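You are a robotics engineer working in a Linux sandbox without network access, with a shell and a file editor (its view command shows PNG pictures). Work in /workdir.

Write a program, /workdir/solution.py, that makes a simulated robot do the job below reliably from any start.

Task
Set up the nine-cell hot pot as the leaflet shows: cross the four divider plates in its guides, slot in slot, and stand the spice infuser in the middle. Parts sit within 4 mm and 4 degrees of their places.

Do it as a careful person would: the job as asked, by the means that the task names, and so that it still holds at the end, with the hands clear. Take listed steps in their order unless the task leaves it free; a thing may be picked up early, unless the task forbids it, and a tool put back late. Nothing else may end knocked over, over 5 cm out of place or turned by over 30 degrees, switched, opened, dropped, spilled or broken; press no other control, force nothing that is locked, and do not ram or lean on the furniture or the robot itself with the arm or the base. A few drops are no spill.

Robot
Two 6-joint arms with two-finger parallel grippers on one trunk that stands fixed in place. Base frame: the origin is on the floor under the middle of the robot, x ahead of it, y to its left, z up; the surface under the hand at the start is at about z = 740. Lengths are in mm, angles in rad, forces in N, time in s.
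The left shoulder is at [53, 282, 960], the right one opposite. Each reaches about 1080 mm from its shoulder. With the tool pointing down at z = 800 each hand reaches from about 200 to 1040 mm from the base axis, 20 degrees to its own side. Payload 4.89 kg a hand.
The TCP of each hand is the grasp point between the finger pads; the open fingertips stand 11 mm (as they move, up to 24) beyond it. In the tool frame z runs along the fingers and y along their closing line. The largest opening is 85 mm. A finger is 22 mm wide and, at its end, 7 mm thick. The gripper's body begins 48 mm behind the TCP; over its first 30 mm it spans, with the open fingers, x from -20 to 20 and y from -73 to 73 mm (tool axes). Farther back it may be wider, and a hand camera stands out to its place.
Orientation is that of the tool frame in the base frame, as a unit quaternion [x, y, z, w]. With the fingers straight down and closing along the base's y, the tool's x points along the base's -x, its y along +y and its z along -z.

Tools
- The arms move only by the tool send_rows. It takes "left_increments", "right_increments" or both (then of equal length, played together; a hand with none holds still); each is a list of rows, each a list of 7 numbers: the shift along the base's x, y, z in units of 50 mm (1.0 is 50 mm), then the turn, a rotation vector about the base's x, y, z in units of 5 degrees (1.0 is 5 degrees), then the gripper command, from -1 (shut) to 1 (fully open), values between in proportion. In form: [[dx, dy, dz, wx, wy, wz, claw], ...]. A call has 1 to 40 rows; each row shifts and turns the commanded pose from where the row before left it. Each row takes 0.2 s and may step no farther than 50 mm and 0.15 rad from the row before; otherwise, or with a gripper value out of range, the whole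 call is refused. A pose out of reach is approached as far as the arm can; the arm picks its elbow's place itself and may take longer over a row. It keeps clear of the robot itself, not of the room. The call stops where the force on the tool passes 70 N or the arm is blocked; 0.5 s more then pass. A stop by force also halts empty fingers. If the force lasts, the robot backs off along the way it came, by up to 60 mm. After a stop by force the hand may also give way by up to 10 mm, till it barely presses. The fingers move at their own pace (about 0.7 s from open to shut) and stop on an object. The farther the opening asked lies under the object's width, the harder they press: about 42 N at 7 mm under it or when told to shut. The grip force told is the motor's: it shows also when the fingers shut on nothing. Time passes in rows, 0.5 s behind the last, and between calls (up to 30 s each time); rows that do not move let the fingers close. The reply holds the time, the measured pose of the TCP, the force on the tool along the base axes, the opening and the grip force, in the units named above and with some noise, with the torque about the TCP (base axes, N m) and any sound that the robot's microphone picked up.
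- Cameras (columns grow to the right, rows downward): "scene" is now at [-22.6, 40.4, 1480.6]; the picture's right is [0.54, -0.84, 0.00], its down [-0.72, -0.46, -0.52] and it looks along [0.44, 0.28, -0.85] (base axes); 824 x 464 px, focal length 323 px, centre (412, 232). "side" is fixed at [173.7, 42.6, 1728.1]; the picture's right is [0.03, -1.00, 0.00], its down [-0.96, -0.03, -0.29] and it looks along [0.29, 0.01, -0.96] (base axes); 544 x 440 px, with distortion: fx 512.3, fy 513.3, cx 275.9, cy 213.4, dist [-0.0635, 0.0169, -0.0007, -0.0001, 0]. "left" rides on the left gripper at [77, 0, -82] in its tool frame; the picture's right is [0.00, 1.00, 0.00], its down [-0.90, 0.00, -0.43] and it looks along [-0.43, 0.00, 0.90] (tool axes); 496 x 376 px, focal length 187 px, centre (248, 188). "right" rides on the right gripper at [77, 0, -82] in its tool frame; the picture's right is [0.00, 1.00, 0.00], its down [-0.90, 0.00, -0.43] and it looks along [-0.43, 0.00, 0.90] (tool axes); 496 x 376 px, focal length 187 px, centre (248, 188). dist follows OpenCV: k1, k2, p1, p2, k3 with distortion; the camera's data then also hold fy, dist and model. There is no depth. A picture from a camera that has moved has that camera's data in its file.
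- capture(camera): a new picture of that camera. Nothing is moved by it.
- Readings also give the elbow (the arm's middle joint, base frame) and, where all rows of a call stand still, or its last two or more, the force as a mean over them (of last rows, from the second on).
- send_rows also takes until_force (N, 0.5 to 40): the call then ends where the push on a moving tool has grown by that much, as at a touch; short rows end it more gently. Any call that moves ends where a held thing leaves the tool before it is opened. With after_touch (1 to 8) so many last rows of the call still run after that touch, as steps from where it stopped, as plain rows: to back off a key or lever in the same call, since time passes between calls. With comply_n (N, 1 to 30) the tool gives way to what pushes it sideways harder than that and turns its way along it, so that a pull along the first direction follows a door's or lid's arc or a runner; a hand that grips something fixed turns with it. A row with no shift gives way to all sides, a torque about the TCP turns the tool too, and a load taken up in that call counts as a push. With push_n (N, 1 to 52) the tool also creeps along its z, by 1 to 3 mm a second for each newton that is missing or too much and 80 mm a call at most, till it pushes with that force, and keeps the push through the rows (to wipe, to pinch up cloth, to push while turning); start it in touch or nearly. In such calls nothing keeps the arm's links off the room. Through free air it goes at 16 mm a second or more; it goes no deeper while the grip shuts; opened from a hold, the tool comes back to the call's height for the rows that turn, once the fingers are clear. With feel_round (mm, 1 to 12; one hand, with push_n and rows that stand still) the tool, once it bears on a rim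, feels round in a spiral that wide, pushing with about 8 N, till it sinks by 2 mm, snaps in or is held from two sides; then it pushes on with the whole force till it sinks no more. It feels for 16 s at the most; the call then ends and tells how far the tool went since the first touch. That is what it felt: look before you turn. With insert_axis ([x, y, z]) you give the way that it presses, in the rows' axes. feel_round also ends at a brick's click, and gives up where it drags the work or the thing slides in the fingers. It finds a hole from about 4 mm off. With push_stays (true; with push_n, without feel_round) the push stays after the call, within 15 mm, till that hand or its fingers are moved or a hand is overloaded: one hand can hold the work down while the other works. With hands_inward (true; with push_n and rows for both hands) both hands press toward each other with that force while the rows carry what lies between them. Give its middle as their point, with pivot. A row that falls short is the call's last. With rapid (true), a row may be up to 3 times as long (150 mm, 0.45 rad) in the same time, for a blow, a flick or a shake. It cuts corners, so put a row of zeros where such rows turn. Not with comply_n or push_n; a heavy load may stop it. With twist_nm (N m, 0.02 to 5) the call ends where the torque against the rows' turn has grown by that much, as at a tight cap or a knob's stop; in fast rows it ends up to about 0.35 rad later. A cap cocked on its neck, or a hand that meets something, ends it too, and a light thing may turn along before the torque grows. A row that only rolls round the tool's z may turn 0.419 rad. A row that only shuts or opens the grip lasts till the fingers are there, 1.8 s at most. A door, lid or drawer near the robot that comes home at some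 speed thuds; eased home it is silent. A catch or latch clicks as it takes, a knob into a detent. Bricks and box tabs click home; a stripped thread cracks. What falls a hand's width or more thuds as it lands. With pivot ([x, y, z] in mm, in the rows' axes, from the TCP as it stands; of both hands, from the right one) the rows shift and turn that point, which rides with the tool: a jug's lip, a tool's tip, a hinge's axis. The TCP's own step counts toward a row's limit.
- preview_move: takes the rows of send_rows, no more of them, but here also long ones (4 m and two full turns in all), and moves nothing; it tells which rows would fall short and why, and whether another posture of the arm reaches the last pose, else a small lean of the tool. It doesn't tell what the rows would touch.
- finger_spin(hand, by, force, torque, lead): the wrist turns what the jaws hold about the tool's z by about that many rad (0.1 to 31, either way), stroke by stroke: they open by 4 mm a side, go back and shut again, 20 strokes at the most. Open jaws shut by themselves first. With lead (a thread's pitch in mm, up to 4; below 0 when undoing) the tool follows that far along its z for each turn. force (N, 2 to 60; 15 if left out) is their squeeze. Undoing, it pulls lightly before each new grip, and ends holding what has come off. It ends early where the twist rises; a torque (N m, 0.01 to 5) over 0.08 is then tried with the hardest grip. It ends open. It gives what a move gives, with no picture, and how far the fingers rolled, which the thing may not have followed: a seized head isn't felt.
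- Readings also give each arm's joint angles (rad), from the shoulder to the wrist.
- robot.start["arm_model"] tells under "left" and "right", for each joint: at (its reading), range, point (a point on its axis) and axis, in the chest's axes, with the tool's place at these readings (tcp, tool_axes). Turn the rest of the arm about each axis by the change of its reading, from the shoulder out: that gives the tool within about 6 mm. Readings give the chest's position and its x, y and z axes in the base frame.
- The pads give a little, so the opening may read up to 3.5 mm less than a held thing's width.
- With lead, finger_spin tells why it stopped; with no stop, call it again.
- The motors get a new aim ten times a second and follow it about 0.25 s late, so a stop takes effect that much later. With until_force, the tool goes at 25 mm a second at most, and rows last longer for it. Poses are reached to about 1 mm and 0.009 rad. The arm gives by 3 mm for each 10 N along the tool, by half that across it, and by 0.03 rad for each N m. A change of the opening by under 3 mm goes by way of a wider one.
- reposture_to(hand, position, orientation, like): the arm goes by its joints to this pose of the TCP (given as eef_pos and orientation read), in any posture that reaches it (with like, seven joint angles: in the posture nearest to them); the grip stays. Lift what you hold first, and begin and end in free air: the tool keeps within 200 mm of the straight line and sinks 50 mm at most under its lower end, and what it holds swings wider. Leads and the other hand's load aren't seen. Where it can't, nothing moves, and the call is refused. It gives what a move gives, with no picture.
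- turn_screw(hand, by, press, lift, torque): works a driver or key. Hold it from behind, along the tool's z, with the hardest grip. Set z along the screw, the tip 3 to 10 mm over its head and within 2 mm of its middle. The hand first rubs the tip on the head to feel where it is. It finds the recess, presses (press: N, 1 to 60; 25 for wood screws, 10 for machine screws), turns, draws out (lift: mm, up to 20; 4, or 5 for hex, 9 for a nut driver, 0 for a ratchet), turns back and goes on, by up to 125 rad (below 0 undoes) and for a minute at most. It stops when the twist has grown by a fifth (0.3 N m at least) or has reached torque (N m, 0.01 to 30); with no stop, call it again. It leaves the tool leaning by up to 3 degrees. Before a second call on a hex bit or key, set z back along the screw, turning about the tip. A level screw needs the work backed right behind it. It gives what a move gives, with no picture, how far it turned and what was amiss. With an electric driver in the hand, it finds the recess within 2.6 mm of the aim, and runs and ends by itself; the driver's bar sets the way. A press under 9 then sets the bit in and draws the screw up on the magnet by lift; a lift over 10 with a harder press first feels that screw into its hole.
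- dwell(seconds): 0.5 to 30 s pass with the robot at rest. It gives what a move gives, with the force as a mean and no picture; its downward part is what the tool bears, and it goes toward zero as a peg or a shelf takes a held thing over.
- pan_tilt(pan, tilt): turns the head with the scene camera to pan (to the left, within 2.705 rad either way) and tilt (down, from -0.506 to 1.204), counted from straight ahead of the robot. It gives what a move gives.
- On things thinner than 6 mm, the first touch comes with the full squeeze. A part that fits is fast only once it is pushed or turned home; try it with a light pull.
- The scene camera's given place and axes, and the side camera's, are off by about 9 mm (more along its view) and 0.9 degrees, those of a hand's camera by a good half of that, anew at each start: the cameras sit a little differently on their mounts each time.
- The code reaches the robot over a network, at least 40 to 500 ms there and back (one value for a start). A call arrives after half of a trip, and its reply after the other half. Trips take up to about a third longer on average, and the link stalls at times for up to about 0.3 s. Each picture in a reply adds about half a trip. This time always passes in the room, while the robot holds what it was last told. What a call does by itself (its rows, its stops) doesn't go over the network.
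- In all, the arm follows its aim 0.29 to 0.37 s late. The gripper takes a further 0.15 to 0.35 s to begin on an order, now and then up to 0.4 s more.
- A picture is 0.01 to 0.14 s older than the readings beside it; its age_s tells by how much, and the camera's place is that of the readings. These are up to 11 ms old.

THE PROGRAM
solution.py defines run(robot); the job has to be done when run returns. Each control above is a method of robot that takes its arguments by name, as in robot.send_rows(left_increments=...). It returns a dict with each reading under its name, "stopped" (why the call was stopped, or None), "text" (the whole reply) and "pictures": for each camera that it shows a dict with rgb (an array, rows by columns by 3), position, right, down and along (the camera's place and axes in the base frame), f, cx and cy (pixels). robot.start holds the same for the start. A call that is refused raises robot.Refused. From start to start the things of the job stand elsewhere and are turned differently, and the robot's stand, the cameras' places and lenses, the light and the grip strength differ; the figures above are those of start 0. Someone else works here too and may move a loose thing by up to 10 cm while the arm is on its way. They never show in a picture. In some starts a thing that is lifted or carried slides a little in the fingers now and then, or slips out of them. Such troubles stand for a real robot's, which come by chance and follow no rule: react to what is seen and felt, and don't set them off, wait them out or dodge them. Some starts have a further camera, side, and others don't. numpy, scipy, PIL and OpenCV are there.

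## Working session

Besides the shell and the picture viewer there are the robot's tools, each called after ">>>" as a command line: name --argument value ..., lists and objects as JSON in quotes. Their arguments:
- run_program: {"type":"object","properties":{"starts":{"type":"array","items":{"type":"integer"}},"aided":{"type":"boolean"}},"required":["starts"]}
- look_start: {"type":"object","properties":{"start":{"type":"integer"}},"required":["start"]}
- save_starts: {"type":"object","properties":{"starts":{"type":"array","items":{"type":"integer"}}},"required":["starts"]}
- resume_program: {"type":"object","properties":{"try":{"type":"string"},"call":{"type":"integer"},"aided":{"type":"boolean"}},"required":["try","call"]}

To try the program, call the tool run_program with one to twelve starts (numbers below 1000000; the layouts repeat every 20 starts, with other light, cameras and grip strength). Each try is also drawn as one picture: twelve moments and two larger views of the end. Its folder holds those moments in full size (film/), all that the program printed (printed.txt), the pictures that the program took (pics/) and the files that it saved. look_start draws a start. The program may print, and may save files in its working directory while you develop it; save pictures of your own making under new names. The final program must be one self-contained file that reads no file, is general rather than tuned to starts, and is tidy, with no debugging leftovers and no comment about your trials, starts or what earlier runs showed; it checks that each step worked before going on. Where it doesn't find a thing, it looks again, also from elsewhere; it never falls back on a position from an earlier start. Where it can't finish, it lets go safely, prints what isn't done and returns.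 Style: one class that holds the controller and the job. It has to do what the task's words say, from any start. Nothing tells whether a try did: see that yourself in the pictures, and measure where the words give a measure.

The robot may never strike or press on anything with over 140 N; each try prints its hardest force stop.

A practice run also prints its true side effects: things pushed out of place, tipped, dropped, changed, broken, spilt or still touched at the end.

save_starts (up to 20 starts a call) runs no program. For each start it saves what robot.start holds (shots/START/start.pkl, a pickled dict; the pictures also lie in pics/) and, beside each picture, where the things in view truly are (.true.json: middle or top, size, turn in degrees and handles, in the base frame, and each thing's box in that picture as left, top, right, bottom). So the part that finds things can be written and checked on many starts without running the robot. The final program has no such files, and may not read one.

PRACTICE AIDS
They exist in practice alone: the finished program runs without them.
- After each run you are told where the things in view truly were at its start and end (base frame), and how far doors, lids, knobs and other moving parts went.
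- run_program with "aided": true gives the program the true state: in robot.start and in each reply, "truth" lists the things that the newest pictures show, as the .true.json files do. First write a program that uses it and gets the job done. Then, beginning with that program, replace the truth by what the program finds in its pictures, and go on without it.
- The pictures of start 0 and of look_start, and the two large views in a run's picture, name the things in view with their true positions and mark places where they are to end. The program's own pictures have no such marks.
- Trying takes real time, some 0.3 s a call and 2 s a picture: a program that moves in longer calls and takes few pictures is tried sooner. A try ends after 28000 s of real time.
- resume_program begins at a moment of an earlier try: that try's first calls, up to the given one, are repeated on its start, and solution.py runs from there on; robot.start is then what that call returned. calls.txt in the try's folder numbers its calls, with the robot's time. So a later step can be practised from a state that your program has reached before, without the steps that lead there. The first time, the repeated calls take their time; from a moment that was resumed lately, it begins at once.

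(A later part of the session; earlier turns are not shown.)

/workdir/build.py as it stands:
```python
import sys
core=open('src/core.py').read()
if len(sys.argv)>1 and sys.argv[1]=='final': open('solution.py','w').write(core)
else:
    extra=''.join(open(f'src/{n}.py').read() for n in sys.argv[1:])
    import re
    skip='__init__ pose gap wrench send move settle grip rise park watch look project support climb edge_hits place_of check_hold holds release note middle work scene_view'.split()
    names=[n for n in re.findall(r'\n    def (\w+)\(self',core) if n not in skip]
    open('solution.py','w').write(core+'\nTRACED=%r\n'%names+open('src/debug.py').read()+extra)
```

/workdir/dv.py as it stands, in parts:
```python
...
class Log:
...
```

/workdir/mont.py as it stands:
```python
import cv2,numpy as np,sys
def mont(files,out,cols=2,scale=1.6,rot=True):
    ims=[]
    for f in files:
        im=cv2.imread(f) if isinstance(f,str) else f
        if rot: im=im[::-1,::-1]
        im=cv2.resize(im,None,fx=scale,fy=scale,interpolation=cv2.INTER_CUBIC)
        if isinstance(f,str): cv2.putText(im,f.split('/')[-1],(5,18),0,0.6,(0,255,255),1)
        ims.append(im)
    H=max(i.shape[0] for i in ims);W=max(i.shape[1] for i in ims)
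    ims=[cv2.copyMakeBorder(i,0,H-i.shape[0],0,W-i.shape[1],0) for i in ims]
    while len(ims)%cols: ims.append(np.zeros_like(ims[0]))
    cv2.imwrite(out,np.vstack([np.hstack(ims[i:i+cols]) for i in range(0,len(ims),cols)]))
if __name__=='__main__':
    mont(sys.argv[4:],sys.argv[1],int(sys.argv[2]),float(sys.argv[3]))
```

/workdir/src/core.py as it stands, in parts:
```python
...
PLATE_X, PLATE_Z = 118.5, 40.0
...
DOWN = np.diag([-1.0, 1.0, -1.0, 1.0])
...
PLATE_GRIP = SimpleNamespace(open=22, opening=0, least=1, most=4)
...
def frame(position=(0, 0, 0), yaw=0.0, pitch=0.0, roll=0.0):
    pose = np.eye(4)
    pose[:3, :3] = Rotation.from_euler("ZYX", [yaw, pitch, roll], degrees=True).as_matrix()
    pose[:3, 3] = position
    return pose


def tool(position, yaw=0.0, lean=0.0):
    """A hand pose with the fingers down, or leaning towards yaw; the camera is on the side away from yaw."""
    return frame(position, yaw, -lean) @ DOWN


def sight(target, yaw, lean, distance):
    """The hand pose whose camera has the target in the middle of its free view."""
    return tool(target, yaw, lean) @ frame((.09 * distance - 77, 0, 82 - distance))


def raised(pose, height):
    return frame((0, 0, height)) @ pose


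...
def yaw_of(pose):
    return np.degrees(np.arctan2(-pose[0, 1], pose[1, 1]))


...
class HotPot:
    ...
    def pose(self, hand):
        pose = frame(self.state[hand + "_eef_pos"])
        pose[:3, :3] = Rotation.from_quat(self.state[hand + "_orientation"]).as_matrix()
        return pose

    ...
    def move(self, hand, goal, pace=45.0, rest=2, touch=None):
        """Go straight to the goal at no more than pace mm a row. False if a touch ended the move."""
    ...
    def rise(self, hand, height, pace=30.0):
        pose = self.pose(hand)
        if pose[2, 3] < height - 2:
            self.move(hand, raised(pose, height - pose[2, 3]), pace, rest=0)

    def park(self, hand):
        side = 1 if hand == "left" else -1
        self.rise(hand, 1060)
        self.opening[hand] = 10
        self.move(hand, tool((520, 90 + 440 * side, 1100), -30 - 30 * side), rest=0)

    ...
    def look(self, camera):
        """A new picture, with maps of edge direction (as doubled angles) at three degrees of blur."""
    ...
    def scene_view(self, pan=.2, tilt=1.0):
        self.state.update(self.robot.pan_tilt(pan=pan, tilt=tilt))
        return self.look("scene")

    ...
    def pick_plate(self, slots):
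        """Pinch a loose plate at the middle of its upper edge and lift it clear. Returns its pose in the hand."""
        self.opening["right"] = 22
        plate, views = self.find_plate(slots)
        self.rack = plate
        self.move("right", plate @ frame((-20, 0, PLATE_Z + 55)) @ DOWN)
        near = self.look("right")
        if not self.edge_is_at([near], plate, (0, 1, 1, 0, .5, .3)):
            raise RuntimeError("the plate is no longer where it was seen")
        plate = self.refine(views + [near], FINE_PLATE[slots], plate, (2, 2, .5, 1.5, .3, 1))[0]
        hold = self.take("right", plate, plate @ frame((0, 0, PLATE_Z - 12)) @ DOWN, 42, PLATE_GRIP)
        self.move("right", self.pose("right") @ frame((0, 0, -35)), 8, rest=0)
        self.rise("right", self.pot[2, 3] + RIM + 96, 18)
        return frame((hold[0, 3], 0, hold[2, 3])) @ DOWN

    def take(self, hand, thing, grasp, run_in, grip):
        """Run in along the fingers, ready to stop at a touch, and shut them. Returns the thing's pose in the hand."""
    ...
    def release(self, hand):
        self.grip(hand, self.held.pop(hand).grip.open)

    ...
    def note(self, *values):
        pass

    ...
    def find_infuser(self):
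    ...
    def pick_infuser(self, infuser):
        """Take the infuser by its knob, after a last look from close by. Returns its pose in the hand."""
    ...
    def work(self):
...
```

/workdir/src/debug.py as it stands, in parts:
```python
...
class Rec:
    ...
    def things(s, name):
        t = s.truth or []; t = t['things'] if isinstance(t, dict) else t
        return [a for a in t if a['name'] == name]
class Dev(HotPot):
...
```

View /workdir/tmp/a.png

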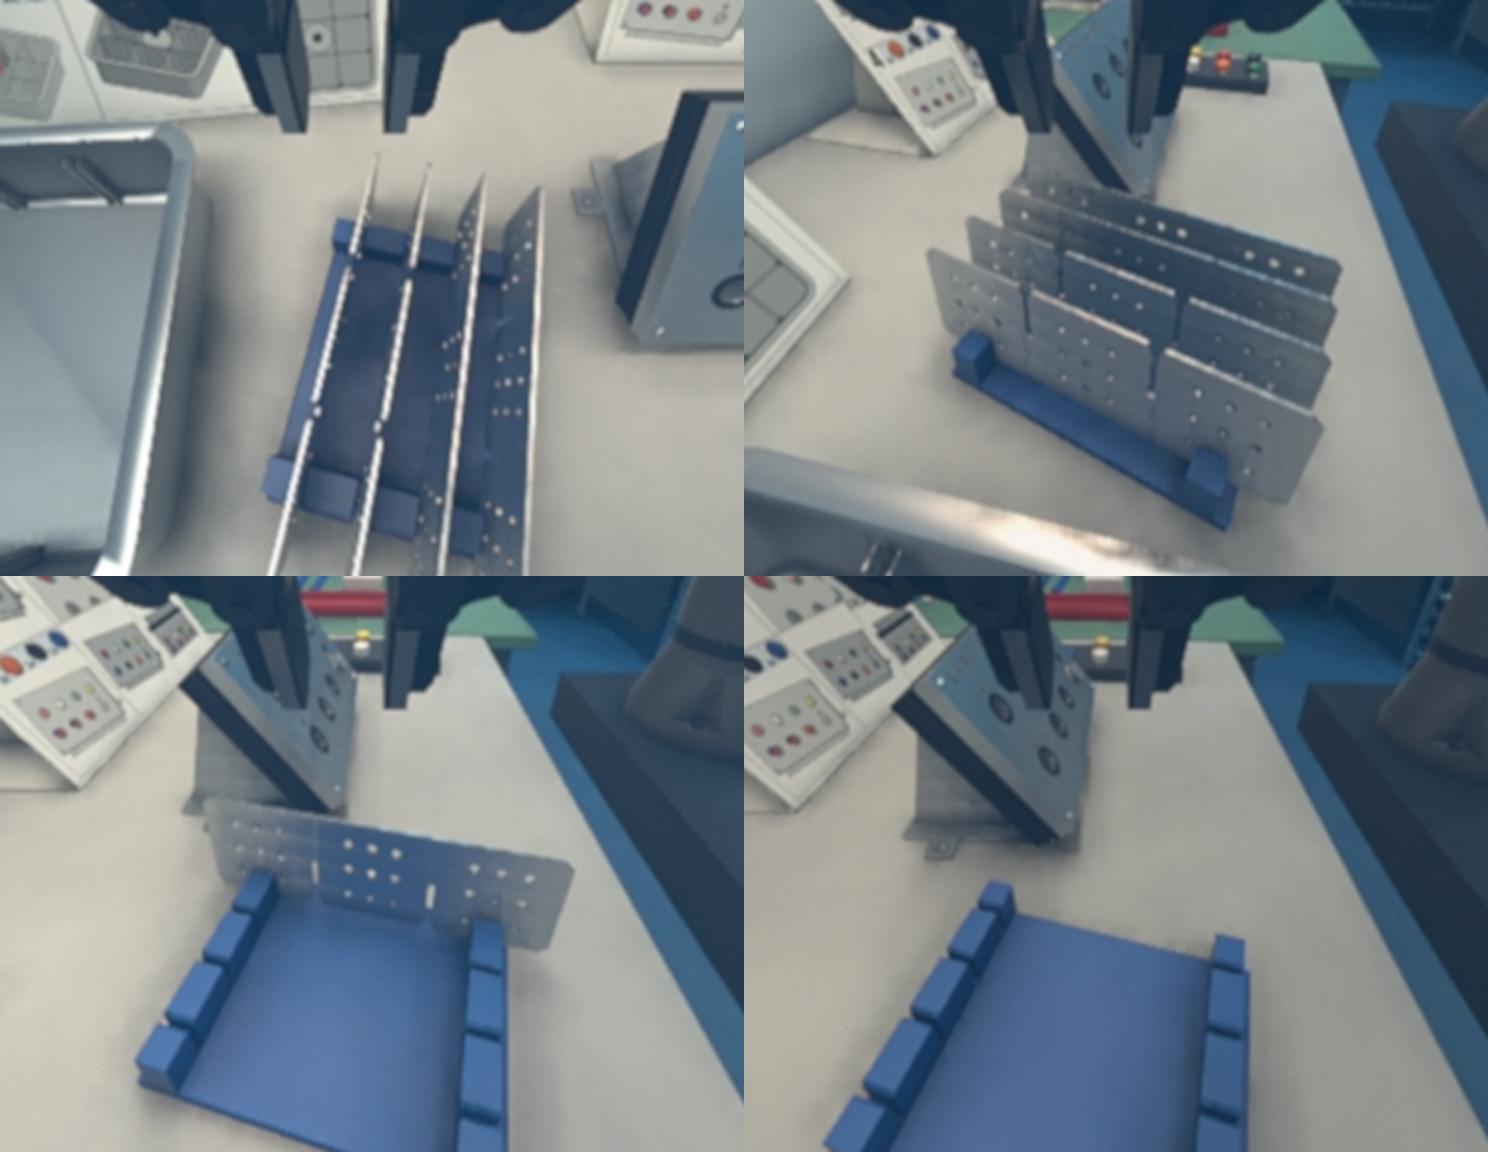

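```bash
cd /workdir && python -c "import cv2;print(cv2.__version__, hasattr(cv2,'createLineSegmentDetector'))" && python - <<'E'
s=open('src/core.py').read()
def rep(a,b,n=1):
    global s
    assert s.count(a)>=1,a
    s=s.replace(a,b)
rep("""        hold = self.take("right", plate, plate @ frame((0, 0, PLATE_Z - 12)) @ DOWN, 42, PLATE_GRIP)
""","""        plate = frame((plate @ (0, 0, -28, 1))[:3] + (0, 0, 28), yaw_of(plate))
        hold = self.take("right", plate, plate @ frame((0, 0, PLATE_Z - 12)) @ DOWN, 42, PLATE_GRIP)
""")
open('src/core.py','w').write(s)
E
cat > src/drops.py <<'E'

class Done(Exception): pass
class Drops(Dev):
    def setup(self):
        self.rng = np.random.default_rng(int(self.robot.start['pictures']['scene']['rgb'].astype(np.int64).sum()))
        self.k = self.rng.integers(4); self.n = 0
    def tell(self, name):
        self.robot.note('OUTCOME', [(t['centre'], t['yaw'], t['tilt']) for t in self.robot.things(name)])
    def pick_plate(self, slots):
        hold = Dev.pick_plate(self, slots)
        self.n += 1
        if self.n > self.k:
            src = self.held['right'].source
            h = self.rng.uniform(35, 110); dy = self.rng.choice([-1, 1]) * self.rng.uniform(1.2, 3)
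            self.move('right', raised(src @ frame((0, dy, 0)), h))
            self.robot.note('DROP', self.k, h, dy)
            self.release('right'); self.rise('right', 960)
            c = np.r_[src[:2, 3], 790]
            for turn, lean, d in ((0, 3, 290), (-75, 32, 280), (0, 35, 280), (75, 32, 280)):
                self.move('right', sight(c, turn, lean, d)); self.look('right')
            self.tell('divider plate')
            inf = self.find_infuser(); self.pick_infuser(inf); src = self.held['left'].source
            self.rise('left', src[2, 3] + 40)
            a = self.rng.choice([-1, 1]); t = self.rng.uniform(25, 40); yaw = self.rng.uniform(-60, 60)
            self.move('left', tool(self.pose('left')[:3, 3], yaw, a * t))
            self.release('left'); self.rise('left', 980)
            c = np.r_[src[:2, 3], 780]
            for turn, lean, d in ((0, 0, 280), (0, 35, 280), (-75, 32, 280)):
                self.move('left', sight(c, turn, lean, d)); self.look('left')
            self.park('left'); self.scene_view()
            self.tell('spice infuser')
            raise Done
        return hold
def run(robot):
    rec = Rec(robot); job = Drops(rec); rec.job = job; job.setup()
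    try: job.work()
    except Done: pass
    finally: pickle.dump(dict(calls=rec.calls, start=robot.start), open('log.pkl', 'wb'))
E
python build.py drops && python -c "import solution"
```

```text
4.12.0 True
```

>>> run_program --starts '[0,1,2,3,4,5,6,7,8,9,10,11]' --aided true

```text
start 0: the program ran to its end; ended at 530 s after 299 calls; force stops 0; side effects: none; picture: runs/013_start0/film.png
truly, at the start (base frame, mm): square pot middle [419.0, 160.0, 785.0], turned -91.0 degrees; divider plate middle [422.0, -37.0, 792.0], turned -4.0 degrees; divider plate middle [419.0, -73.0, 792.0], turned -4.0 degrees; divider plate middle [416.0, -109.0, 792.0], turned -4.0 degrees; divider plate middle [414.0, -145.0, 792.0], turned -4.0 degrees; spice infuser middle [375.0, 374.0, 792.0], turned -179.0 degrees; leaflet middle [729.0, 117.0, 873.0], turned -76.0 degrees; test key middle [442.0, -490.0, 811.0], slid to -0.0 (shut 0.0, open 3.0); plate holder middle [418.0, -89.0, 758.0], turned -94.0 degrees; leaflet middle [785.0, -520.0, 873.0], turned -90.0 degrees
truly, at the end (base frame, mm): square pot middle [420.0, 159.0, 785.0], turned -91.0 degrees; divider plate middle [421.0, 199.0, 784.0], turned -1.0 degrees; divider plate middle [420.0, 119.0, 784.0], turned -1.0 degrees; divider plate middle [381.0, 158.0, 784.0], turned 89.0 degrees; divider plate middle [407.0, -144.0, 792.0], turned -4.0 degrees; spice infuser middle [325.0, 381.0, 792.0], turned 174.0 degrees; plate holder middle [418.0, -91.0, 758.0], turned -94.0 degrees; leaflet middle [729.0, 117.0, 873.0], turned -76.0 degrees
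truly, parts that move: test key slides from 0 (shut) to 3 (open) mm: -0 at the start, -0 to -0 on the way, -0 at the end

start 1: the program ran to its end; ended at 566 s after 297 calls; force stops 0; side effects: hp basket on the floor; picture: runs/013_start1/film.png
truly, at the start (base frame, mm): square pot middle [454.0, 155.0, 785.0], turned -89.0 degrees; divider plate middle [510.0, -70.0, 792.0], turned -13.0 degrees; divider plate middle [502.0, -105.0, 792.0], turned -13.0 degrees; divider plate middle [494.0, -141.0, 792.0], turned -13.0 degrees; divider plate middle [486.0, -176.0, 792.0], turned -13.0 degrees; spice infuser middle [445.0, 362.0, 792.0], turned 139.0 degrees; plate holder middle [498.0, -122.0, 758.0], turned -103.0 degrees; test key middle [492.0, -490.0, 811.0], slid to -0.0 (shut 0.0, open 3.0); leaflet middle [780.0, 196.0, 873.0], turned -87.0 degrees; leaflet middle [835.0, -520.0, 873.0], turned -90.0 degrees
truly, at the end (base frame, mm): square pot middle [453.0, 154.0, 785.0], turned -89.0 degrees; divider plate middle [451.0, 194.0, 784.0], turned 1.0 degrees; divider plate middle [453.0, 114.0, 784.0], turned 1.0 degrees; divider plate middle [412.0, 154.0, 784.0], turned 91.0 degrees; divider plate middle [452.0, -168.0, 801.0], turned -11.0 degrees; spice infuser middle [762.0, 1093.0, 33.0], turned 153.0 degrees; plate holder middle [497.0, -122.0, 758.0], turned -103.0 degrees; leaflet middle [780.0, 196.0, 873.0], turned -87.0 degrees
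truly, parts that move: test key slides from 0 (shut) to 3 (open) mm: -0 at the start, -0 to -0 on the way, -0 at the end

start 2: the program ran to its end; ended at 411 s after 288 calls; force stops 0; side effects: none; picture: runs/013_start2/film.png
truly, at the start (base frame, mm): square pot middle [381.0, 155.0, 785.0], turned -92.0 degrees; divider plate middle [327.0, -43.0, 792.0], turned 7.0 degrees; divider plate middle [331.0, -78.0, 792.0], turned 7.0 degrees; divider plate middle [336.0, -114.0, 792.0], turned 7.0 degrees; divider plate middle [340.0, -150.0, 792.0], turned 7.0 degrees; spice infuser middle [437.0, 361.0, 792.0], turned -154.0 degrees; leaflet middle [724.0, 147.0, 873.0], turned -99.0 degrees; test key middle [442.0, -490.0, 811.0], slid to -0.0 (shut 0.0, open 3.0); plate holder middle [333.0, -95.0, 758.0], turned -83.0 degrees
truly, at the end (base frame, mm): square pot middle [381.0, 155.0, 785.0], turned -92.0 degrees; divider plate middle [380.0, 114.0, 784.0], turned -2.0 degrees; divider plate middle [382.0, 194.0, 784.0], turned -2.0 degrees; divider plate middle [341.0, 155.0, 784.0], turned 88.0 degrees; divider plate middle [336.0, -151.0, 792.0], turned 6.0 degrees; spice infuser middle [439.0, 363.0, 792.0], turned -112.0 degrees; plate holder middle [334.0, -95.0, 758.0], turned -84.0 degrees; leaflet middle [724.0, 147.0, 873.0], turned -99.0 degrees
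truly, parts that move: test key slides from 0 (shut) to 3 (open) mm: -0 at the start, -0 to -0 on the way, -0 at the end

start 3: the program ran to its end; ended at 260 s after 156 calls; force stops 0; side effects: hp basket on the floor; picture: runs/013_start3/film.png
truly, at the start (base frame, mm): square pot middle [377.0, 257.0, 785.0], turned -92.0 degrees; divider plate middle [348.0, 46.0, 792.0], turned 4.0 degrees; divider plate middle [350.0, 10.0, 792.0], turned 4.0 degrees; divider plate middle [353.0, -26.0, 792.0], turned 4.0 degrees; divider plate middle [355.0, -62.0, 792.0], turned 4.0 degrees; spice infuser middle [468.0, 483.0, 792.0], turned 155.0 degrees; leaflet middle [678.0, 192.0, 873.0], turned -76.0 degrees; plate holder middle [351.0, -7.0, 758.0], turned -86.0 degrees; test key middle [442.0, -390.0, 811.0], slid to -0.0 (shut 0.0, open 3.0)
truly, at the end (base frame, mm): square pot middle [377.0, 257.0, 785.0], turned -92.0 degrees; divider plate middle [378.0, 296.0, 784.0], turned -2.0 degrees; divider plate middle [353.0, 11.0, 792.0], turned 4.0 degrees; divider plate middle [353.0, -26.0, 792.0], turned 4.0 degrees; divider plate middle [355.0, -62.0, 792.0], turned 4.0 degrees; spice infuser middle [840.0, 117.0, 33.0], turned 41.0 degrees; plate holder middle [351.0, -7.0, 758.0], turned -86.0 degrees; leaflet middle [678.0, 192.0, 873.0], turned -76.0 degrees
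truly, parts that move: test key slides from 0 (shut) to 3 (open) mm: -0 at the start, -0 to -0 on the way, -0 at the end

start 4: the program ran to its end; ended at 203 s after 87 calls; force stops 0; side effects: none; picture: runs/013_start4/film.png
truly, at the start (base frame, mm): square pot middle [440.0, 122.0, 785.0], turned -89.0 degrees; divider plate middle [464.0, -110.0, 792.0], turned -19.0 degrees; divider plate middle [452.0, -144.0, 792.0], turned -19.0 degrees; divider plate middle [441.0, -178.0, 792.0], turned -19.0 degrees; divider plate middle [429.0, -212.0, 792.0], turned -19.0 degrees; spice infuser middle [473.0, 321.0, 792.0], turned 145.0 degrees; leaflet middle [788.0, 94.0, 873.0], turned -81.0 degrees; test key middle [492.0, -540.0, 811.0], slid to -0.0 (shut 0.0, open 3.0); leaflet middle [835.0, -570.0, 873.0], turned -90.0 degrees; plate holder middle [447.0, -160.0, 758.0], turned -109.0 degrees
truly, at the end (base frame, mm): square pot middle [440.0, 122.0, 785.0], turned -89.0 degrees; divider plate middle [464.0, -107.0, 792.0], turned -18.0 degrees; divider plate middle [453.0, -143.0, 792.0], turned -18.0 degrees; divider plate middle [441.0, -177.0, 792.0], turned -18.0 degrees; divider plate middle [430.0, -211.0, 792.0], turned -18.0 degrees; spice infuser middle [608.0, 340.0, 773.0], turned 102.0 degrees; plate holder middle [447.0, -160.0, 758.0], turned -108.0 degrees; leaflet middle [788.0, 94.0, 873.0], turned -81.0 degrees
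truly, parts that move: test key slides from 0 (shut) to 3 (open) mm: -0 at the start, -0 to -0 on the way, -0 at the end

start 5: the program ran to its end; ended at 375 s after 224 calls; force stops 0; side effects: hp basket on the floor; picture: runs/013_start5/film.png
truly, at the start (base frame, mm): square pot middle [419.0, 59.0, 785.0], turned -87.0 degrees; divider plate middle [484.0, -149.0, 792.0], turned 12.0 degrees; divider plate middle [491.0, -185.0, 792.0], turned 12.0 degrees; divider plate middle [499.0, -220.0, 792.0], turned 12.0 degrees; divider plate middle [506.0, -255.0, 792.0], turned 12.0 degrees; spice infuser middle [346.0, 297.0, 792.0], turned 72.0 degrees; leaflet middle [796.0, 55.0, 873.0], turned -97.0 degrees; test key middle [492.0, -590.0, 811.0], slid to -0.0 (shut 0.0, open 3.0); leaflet middle [835.0, -620.0, 873.0], turned -90.0 degrees; plate holder middle [495.0, -201.0, 758.0], turned -78.0 degrees; blue lane button middle [521.0, -744.0, 764.0], turned -90.0 degrees
truly, at the end (base frame, mm): square pot middle [420.0, 59.0, 785.0], turned -87.0 degrees; divider plate middle [418.0, 99.0, 784.0], turned 3.0 degrees; divider plate middle [423.0, 19.0, 784.0], turned 3.0 degrees; divider plate middle [498.0, -220.0, 792.0], turned 12.0 degrees; divider plate middle [506.0, -255.0, 792.0], turned 12.0 degrees; spice infuser middle [555.0, 426.0, 32.0], turned -176.0 degrees; plate holder middle [495.0, -203.0, 758.0], turned -78.0 degrees
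truly, parts that move: test key slides from 0 (shut) to 3 (open) mm: -0 at the start, -0 to -0 on the way, -0 at the end

start 6: the program ran to its end; ended at 358 s after 223 calls; force stops 0; side effects: hp basket on the floor; picture: runs/013_start6/film.png
truly, at the start (base frame, mm): square pot middle [495.0, 179.0, 785.0], turned -86.0 degrees; divider plate middle [544.0, -57.0, 792.0], turned -30.0 degrees; divider plate middle [526.0, -88.0, 792.0], turned -30.0 degrees; divider plate middle [508.0, -119.0, 792.0], turned -30.0 degrees; divider plate middle [489.0, -150.0, 792.0], turned -30.0 degrees; spice infuser middle [494.0, 382.0, 792.0], turned 160.0 degrees; plate holder middle [517.0, -102.0, 758.0], turned -120.0 degrees; leaflet middle [781.0, 114.0, 873.0], turned -88.0 degrees; test key middle [492.0, -490.0, 811.0], slid to -0.0 (shut 0.0, open 3.0)
truly, at the end (base frame, mm): square pot middle [495.0, 179.0, 785.0], turned -86.0 degrees; divider plate middle [493.0, 219.0, 784.0], turned 4.0 degrees; divider plate middle [498.0, 139.0, 784.0], turned 4.0 degrees; divider plate middle [505.0, -123.0, 816.0], turned -31.0 degrees; divider plate middle [489.0, -150.0, 792.0], turned -31.0 degrees; spice infuser middle [534.0, 771.0, 33.0], turned 91.0 degrees; plate holder middle [517.0, -102.0, 758.0], turned -121.0 degrees; leaflet middle [781.0, 114.0, 873.0], turned -88.0 degrees
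truly, parts that move: test key slides from 0 (shut) to 3 (open) mm: -0 at the start, -0 to -0 on the way, -0 at the end

start 7: the program ran to its end; ended at 312 s after 156 calls; force stops 0; side effects: none; picture: runs/013_start7/film.png
truly, at the start (base frame, mm): square pot middle [417.0, 111.0, 785.0], turned -87.0 degrees; divider plate middle [418.0, -113.0, 792.0], turned -13.0 degrees; divider plate middle [410.0, -149.0, 792.0], turned -13.0 degrees; divider plate middle [403.0, -184.0, 792.0], turned -13.0 degrees; divider plate middle [395.0, -219.0, 792.0], turned -13.0 degrees; spice infuser middle [324.0, 312.0, 792.0], turned 109.0 degrees; leaflet middle [714.0, 51.0, 873.0], turned -83.0 degrees; plate holder middle [407.0, -165.0, 758.0], turned -103.0 degrees; test key middle [442.0, -540.0, 811.0], slid to -0.0 (shut 0.0, open 3.0)
truly, at the end (base frame, mm): square pot middle [417.0, 111.0, 785.0], turned -87.0 degrees; divider plate middle [415.0, 152.0, 784.0], turned 3.0 degrees; divider plate middle [409.0, -146.0, 792.0], turned -13.0 degrees; divider plate middle [403.0, -184.0, 792.0], turned -13.0 degrees; divider plate middle [396.0, -218.0, 792.0], turned -13.0 degrees; spice infuser middle [452.0, 372.0, 773.0], turned -104.0 degrees; plate holder middle [407.0, -165.0, 758.0], turned -103.0 degrees; leaflet middle [714.0, 51.0, 873.0], turned -83.0 degrees
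truly, parts that move: test key slides from 0 (shut) to 3 (open) mm: -0 at the start, -0 to -0 on the way, -0 at the end

start 8: the program ran to its end; ended at 373 s after 221 calls; force stops 0; side effects: none; picture: runs/013_start8/film.png
truly, at the start (base frame, mm): square pot middle [436.0, 158.0, 785.0], turned -89.0 degrees; divider plate middle [345.0, -50.0, 792.0], turned -6.0 degrees; divider plate middle [341.0, -86.0, 792.0], turned -6.0 degrees; divider plate middle [337.0, -122.0, 792.0], turned -6.0 degrees; divider plate middle [333.0, -158.0, 792.0], turned -6.0 degrees; spice infuser middle [480.0, 364.0, 792.0], turned -65.0 degrees; leaflet middle [773.0, 63.0, 873.0], turned -91.0 degrees; test key middle [442.0, -490.0, 811.0], slid to -0.0 (shut 0.0, open 3.0); leaflet middle [785.0, -520.0, 873.0], turned -90.0 degrees; plate holder middle [339.0, -103.0, 758.0], turned -96.0 degrees
truly, at the end (base frame, mm): square pot middle [436.0, 158.0, 785.0], turned -89.0 degrees; divider plate middle [435.0, 198.0, 784.0], turned 1.0 degrees; divider plate middle [436.0, 117.0, 784.0], turned 1.0 degrees; divider plate middle [322.0, -125.0, 804.0], turned -11.0 degrees; divider plate middle [333.0, -159.0, 792.0], turned -7.0 degrees; spice infuser middle [610.0, 336.0, 773.0], turned -101.0 degrees; plate holder middle [339.0, -103.0, 758.0], turned -97.0 degrees; leaflet middle [773.0, 63.0, 873.0], turned -91.0 degrees
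truly, parts that move: test key slides from 0 (shut) to 3 (open) mm: -0 at the start, -0 to -0 on the way, -0 at the end

start 9: the program ran to its end; ended at 410 s after 229 calls; force stops 0; side effects: none; picture: runs/013_start9/film.png
truly, at the start (base frame, mm): square pot middle [416.0, 170.0, 785.0], turned -90.0 degrees; divider plate middle [391.0, -69.0, 792.0], turned 3.0 degrees; divider plate middle [393.0, -105.0, 792.0], turned 3.0 degrees; divider plate middle [395.0, -141.0, 792.0], turned 3.0 degrees; divider plate middle [397.0, -177.0, 792.0], turned 3.0 degrees; spice infuser middle [517.0, 367.0, 792.0], turned 126.0 degrees; leaflet middle [733.0, 199.0, 873.0], turned -82.0 degrees; test key middle [442.0, -490.0, 811.0], slid to -0.0 (shut 0.0, open 3.0); leaflet middle [785.0, -520.0, 873.0], turned -90.0 degrees; plate holder middle [394.0, -121.0, 758.0], turned -87.0 degrees
truly, at the end (base frame, mm): square pot middle [416.0, 170.0, 785.0], turned -90.0 degrees; divider plate middle [415.0, 209.0, 784.0], turned 0.0 degrees; divider plate middle [415.0, 130.0, 784.0], turned 0.0 degrees; divider plate middle [419.0, -122.0, 777.0], turned 1.0 degrees; divider plate middle [397.0, -178.0, 792.0], turned 3.0 degrees; spice infuser middle [301.0, 332.0, 773.0], turned 106.0 degrees; plate holder middle [394.0, -122.0, 758.0], turned -87.0 degrees; leaflet middle [733.0, 199.0, 873.0], turned -82.0 degrees
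truly, parts that move: test key slides from 0 (shut) to 3 (open) mm: -0 at the start, -0 to -0 on the way, -0 at the end

start 10: the program ran to its end; ended at 349 s after 229 calls; force stops 0; side effects: none; picture: runs/013_start10/film.png
truly, at the start (base frame, mm): square pot middle [402.0, 160.0, 785.0], turned -86.0 degrees; divider plate middle [391.0, -45.0, 792.0], turned -9.0 degrees; divider plate middle [386.0, -80.0, 792.0], turned -9.0 degrees; divider plate middle [380.0, -116.0, 792.0], turned -9.0 degrees; divider plate middle [375.0, -151.0, 792.0], turned -9.0 degrees; spice infuser middle [346.0, 383.0, 792.0], turned -77.0 degrees; leaflet middle [744.0, 192.0, 873.0], turned -94.0 degrees; plate holder middle [383.0, -97.0, 758.0], turned -99.0 degrees; test key middle [442.0, -490.0, 811.0], slid to -0.0 (shut 0.0, open 3.0); leaflet middle [785.0, -520.0, 873.0], turned -90.0 degrees
truly, at the end (base frame, mm): square pot middle [401.0, 160.0, 785.0], turned -86.0 degrees; divider plate middle [398.0, 200.0, 784.0], turned 4.0 degrees; divider plate middle [404.0, 120.0, 784.0], turned 4.0 degrees; divider plate middle [365.0, -112.0, 792.0], turned -9.0 degrees; divider plate middle [375.0, -152.0, 792.0], turned -9.0 degrees; spice infuser middle [468.0, 336.0, 773.0], turned -111.0 degrees; plate holder middle [383.0, -97.0, 758.0], turned -99.0 degrees; leaflet middle [744.0, 192.0, 873.0], turned -94.0 degrees
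truly, parts that move: test key slides from 0 (shut) to 3 (open) mm: -0 at the start, -0 to -0 on the way, -0 at the end

start 11: the program ran to its end; ended at 387 s after 186 calls; force stops 0; side effects: none; picture: runs/013_start11/film.png
truly, at the start (base frame, mm): square pot middle [403.0, 174.0, 785.0], turned 91.0 degrees; divider plate middle [524.0, -100.0, 792.0], turned -19.0 degrees; divider plate middle [512.0, -134.0, 792.0], turned -19.0 degrees; divider plate middle [501.0, -168.0, 792.0], turned -19.0 degrees; divider plate middle [489.0, -203.0, 792.0], turned -19.0 degrees; spice infuser middle [377.0, 367.0, 792.0], turned 80.0 degrees; plate holder middle [507.0, -150.0, 758.0], turned -109.0 degrees; leaflet middle [778.0, 153.0, 873.0], turned -89.0 degrees
truly, at the end (base frame, mm): square pot middle [403.0, 174.0, 785.0], turned 91.0 degrees; divider plate middle [534.0, -100.0, 804.0], turned -21.0 degrees; divider plate middle [512.0, -135.0, 792.0], turned -19.0 degrees; divider plate middle [500.0, -169.0, 792.0], turned -19.0 degrees; divider plate middle [489.0, -203.0, 792.0], turned -19.0 degrees; spice infuser middle [348.0, 344.0, 792.0], turned 82.0 degrees; plate holder middle [507.0, -151.0, 758.0], turned -109.0 degrees; leaflet middle [778.0, 153.0, 873.0], turned -89.0 degrees
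truly, parts that move: test key slides from 0 (shut) to 3 (open) mm: -0 at the start, -0 to -0 on the way, -0 at the end
SETBACK call 71 the fingers met something on their way in
SETBACK call 117 the fingers met something on their way in
SETBACK call 163 the fingers met something on their way in
SETBACK call 175 no plate found
SETBACK call 184 no plate found
Not done: plate 1, plate 2, plate 3, plate 4, the infuser
```

```bash
cd /workdir; for s in 0 1 2 3 4 5 6 7 8 9 10 11; do echo "s$s" $(grep -E "DROP" runs/013_start$s/notes.txt | cut -d' ' -f3- | cut -c1-40); done; grep -v -E "edge_is_at|RAISE|feed |refine|search|pic |let_go" runs/013_start11/notes.txt | cut -c1-420 | sed -n 8,40p
```

```text
s0 DROP 3 106.42137357350616 1.378544682123
s1 DROP 3 108.15743724184506 2.198618921655
s2 DROP 3 82.29773983983058 2.1437453685624
s3 DROP 1 44.67357669870722 -2.874980741514
s4 111.1 DROP 0 86.90697003853224 2.0706759
s5 DROP 2 94.5319825345434 2.25159019023441
s6 DROP 2 47.66695241866343 -2.920132770511
s7 DROP 1 92.57314635856028 -1.533821016610
s8 DROP 2 98.71971066172077 -2.333807025215
s9 DROP 2 98.53421587685011 2.6067797729401
s10 DROP 2 45.212013997071914 1.514115164630
s11 94.5 DROP 0 51.70470399665342 2.66346423 193.1 DROP 0 48.84433912560669 1.7121603 DROP 0 65.23923878218575 1.2738396840977
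 29 60.5 overview>track_pot True
 29 60.5 next_step>overview (right left)
 29 60.5 next_step>standing_infuser None
 33 68.5 plate P[ 524.5 -101.8  791.7  -18.7    0.     2.8] 0.58 0.87 0.32 0.50
 33 68.5 find_plate>locate_plate P[ 524.5 -101.8  791.7  -18.7    0.     2.8]
 33 68.5 pick_plate>find_plate (P[ 524.5 -101.8  791.7  -18.7    0.     2.8] (right right))
 42 88.5 pick_plate>take P[  -0.3   -0.2   28.  -179.8   -0.  -179.9]
 44 93.0 pick_plate>pick_plate P[ -0.3   0.   28.  180.    0.  180. ]
 45 94.5 DROP 0 51.70470399665342 2.6634642391943215
 56 113.9 OUTCOME [([523.0, -99.0, 792.0], -19.0, 0), ([512.0, -135.0, 792.0], -19.0, 2), ([500.0, -169.0, 792.0], -19.0, 178), ([489.0, -203.0, 792.0], -19.0, 178)]
 62 126.8 find_infuser>standing_infuser P[377.8 366.7 791.7   0.    0.    0. ]
 65 136.1 find_infuser>standing_infuser P[376.8 367.6 791.7   0.    0.    0. ]
 65 136.1 pick_plate>find_infuser P[376.8 367.6 791.7   0.    0.    0. ]
 67 138.7 pick_infuser>standing_infuser P[347.9 343.9 791.7   0.    0.    0. ]
 69 140.2 pick_infuser>standing_infuser P[348.1 343.7 791.7   0.    0.    0. ]
 71 144.0 SETBACK the fingers met something on their way in
 71 144.0 TRUTH [('squ', [403.0, 174.0, 785.0], 91.0, 0), ('pla', [507.0, -150.0, 758.0], -109.0, 0), ('div', [523.0, -99.0, 792.0], -19.0, 0), ('div', [512.0, -135.0, 792.0], -19.0, 2), ('div', [500.0, -169.0, 792.0], -19.0, 178), ('div', [489.0, -203.0, 792.0], -19.0, 178), ('spi', [348.0, 344.0, 792.0], 82.0, 0)]
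 79 159.7 overview>track_pot True
 79 159.7 next_step>overview (right left)
 79 159.7 next_step>standing_infuser None
 83 169.4 plate P[ 523.4 -100.4  791.8  -18.7   -0.    -0.4] 0.62 0.78 0.17 0.56
 83 169.4 find_plate>locate_plate P[ 523.4 -100.4  791.8  -18.7   -0.    -0.4]
 83 169.4 pick_plate>find_plate (P[ 523.4 -100.4  791.8  -18.7   -0.    -0.4] (right right))
 90 187.2 pick_plate>take P[  0.5  -0.6  28.7 179.9   0.  180. ]
 92 191.6 pick_plate>pick_plate P[  0.5   0.   28.7 180.    0.  180. ]
 93 193.1 DROP 0 48.84433912560669 1.7121603043125688
104 212.5 OUTCOME [([524.0, -98.0, 792.0], -19.0, 2), ([512.0, -135.0, 792.0], -19.0, 2), ([500.0, -169.0, 792.0], -19.0, 178), ([489.0, -203.0, 792.0], -19.0, 178)]
110 225.4 find_infuser>standing_infuser P[348.8 343.9 791.7   0.    0.    0. ]
113 234.5 find_infuser>standing_infuser P[347.7 344.1 791.7   0.    0.    0. ]
113 234.5 pick_plate>find_infuser P[347.7 344.1 791.7   0.    0.    0. ]
115 237.0 pick_infuser>standing_infuser P[348.1 344.  791.7   0.    0.    0. ]
117 240.7 SETBACK the fingers met something on their way in
117 240.7 TRUTH [('squ', [403.0, 174.0, 785.0], 91.0, 0), ('pla', [507.0, -151.0, 758.0], -109.0, 0), ('div', [524.0, -98.0, 792.0], -19.0, 2), ('div', [512.0, -135.0, 792.0], -19.0, 2), ('div', [500.0, -169.0, 792.0], -19.0, 178), ('div', [489.0, -203.0, 792.0], -19.0, 178), ('spi', [348.0, 344.0, 792.0], 82.0, 0)]
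```

```bash
cd /workdir && python - <<'E'
from dv import *
L=Log('013_start11')
for i in list(range(67,74))+[115,116,161,162]:
    c=L.calls[i]; r=c['reply']
    if c['name']=='send_rows': print(i+1,c['stack'][-2:],r['left_eef_pos'],r['left_finger_gap'],r['left_ft_force'],r['left_wrist_torque'],(r['stopped'] or '')[:90])
ims=[p.reply['pictures'][p.cam]['rgb'][:,:,::-1].copy() for p in L.pics if p.n in (67,69)]
mont(ims,'tmp/a.png',2,1.4)
E
```

```text
68 ['pick_infuser', 'move'] [316.8, 343.4, 890.8] 49.8 [0.7, 0.7, 0.7] [0.01, -0.01, -0.01] 
70 ['take', 'move'] [348.0, 343.5, 870.0] 49.8 [0.4, -0.9, 0.6] [0.0, 0.02, -0.01] 
71 ['take', 'move'] [348.6, 344.3, 844.5] 49.8 [0.5, 0.5, 0.3] [0.0, -0.01, 0.0] stopped in row 6 (left hand): the force on the tool changed by as much as was asked; the c
72 ['_run_code', 'let_go'] [348.5, 344.2, 844.5] 49.8 [-0.2, 0.0, 0.2] [0.0, 0.0, 0.0] 
73 ['rise', 'move'] [348.5, 344.7, 959.3] 49.8 [-0.6, 0.8, 0.5] [0.0, 0.0, -0.01] 
74 ['_run_code', 'let_go'] [348.5, 344.7, 959.2] 49.8 [0.1, -0.1, 0.0] [0.0, -0.02, 0.0] 
116 ['take', 'move'] [346.2, 344.7, 870.0] 50.1 [-0.4, -0.2, -0.6] [-0.03, 0.0, -0.01] 
117 ['take', 'move'] [348.3, 344.8, 844.7] 50.1 [1.0, 1.9, 0.8] [0.03, -0.03, -0.03] stopped in row 6 (left hand): the force on the tool changed by as much as was asked; the c
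162 ['take', 'move'] [349.1, 343.2, 871.7] 50.0 [0.7, 0.3, -0.5] [-0.03, -0.02, 0.02] 
163 ['take', 'move'] [347.9, 342.9, 844.9] 50.6 [0.4, 0.8, 0.2] [-0.01, 0.0, 0.04] stopped in row 7 (left hand): the force on the tool changed by as much as was asked; the c
```

View /workdir/tmp/a.png

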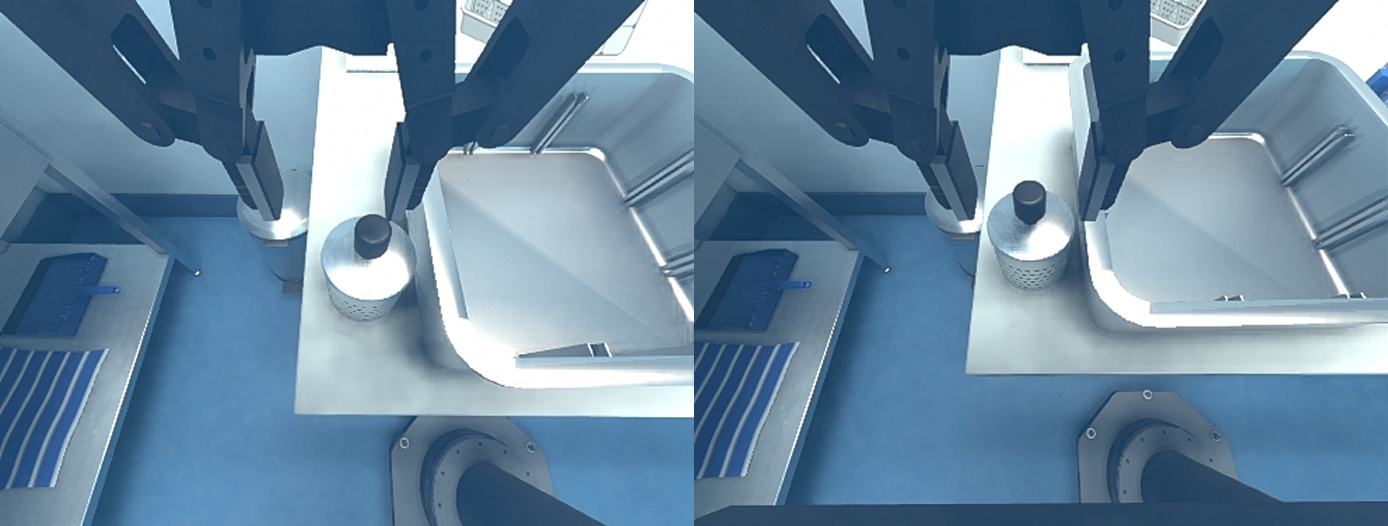

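```bash
cd /workdir && python - <<'E'
from dv import *
ims=[]
for s in (1,6,8,9,11):
    L=Log(f'013_start{s}')
    ps=[p for p in L.pics if p.cam=='right' and p.tag.endswith('pick_plate') ][-4:]
    print(s,[(t['centre'],t['yaw'],t['tilt']) for t in things(ps[-1],'divider plate') if t['centre'][2] not in (784,792)])
    ims+=[p.reply['pictures']['right']['rgb'][30:280,90:400,::-1].copy() for p in ps]
print(things(ps[-1],'divider plate')[0])
mont(ims,'tmp/a.png',4,1.25)
E
```

```text
1 [([452.0, -168.0, 801.0], -11.0, 171)]
6 [([505.0, -123.0, 816.0], -31.0, 180)]
8 [([322.0, -125.0, 804.0], -11.0, 171)]
9 [([419.0, -122.0, 777.0], 1.0, 90)]
11 [([534.0, -100.0, 804.0], -21.0, 9)]
{'name': 'divider plate', 'centre': [534.0, -100.0, 804.0], 'size': [237.0, 2.0, 80.0], 'yaw': -21.0, 'tilt': 9, 'foot_top_z': [747.0, 862.0]}
```

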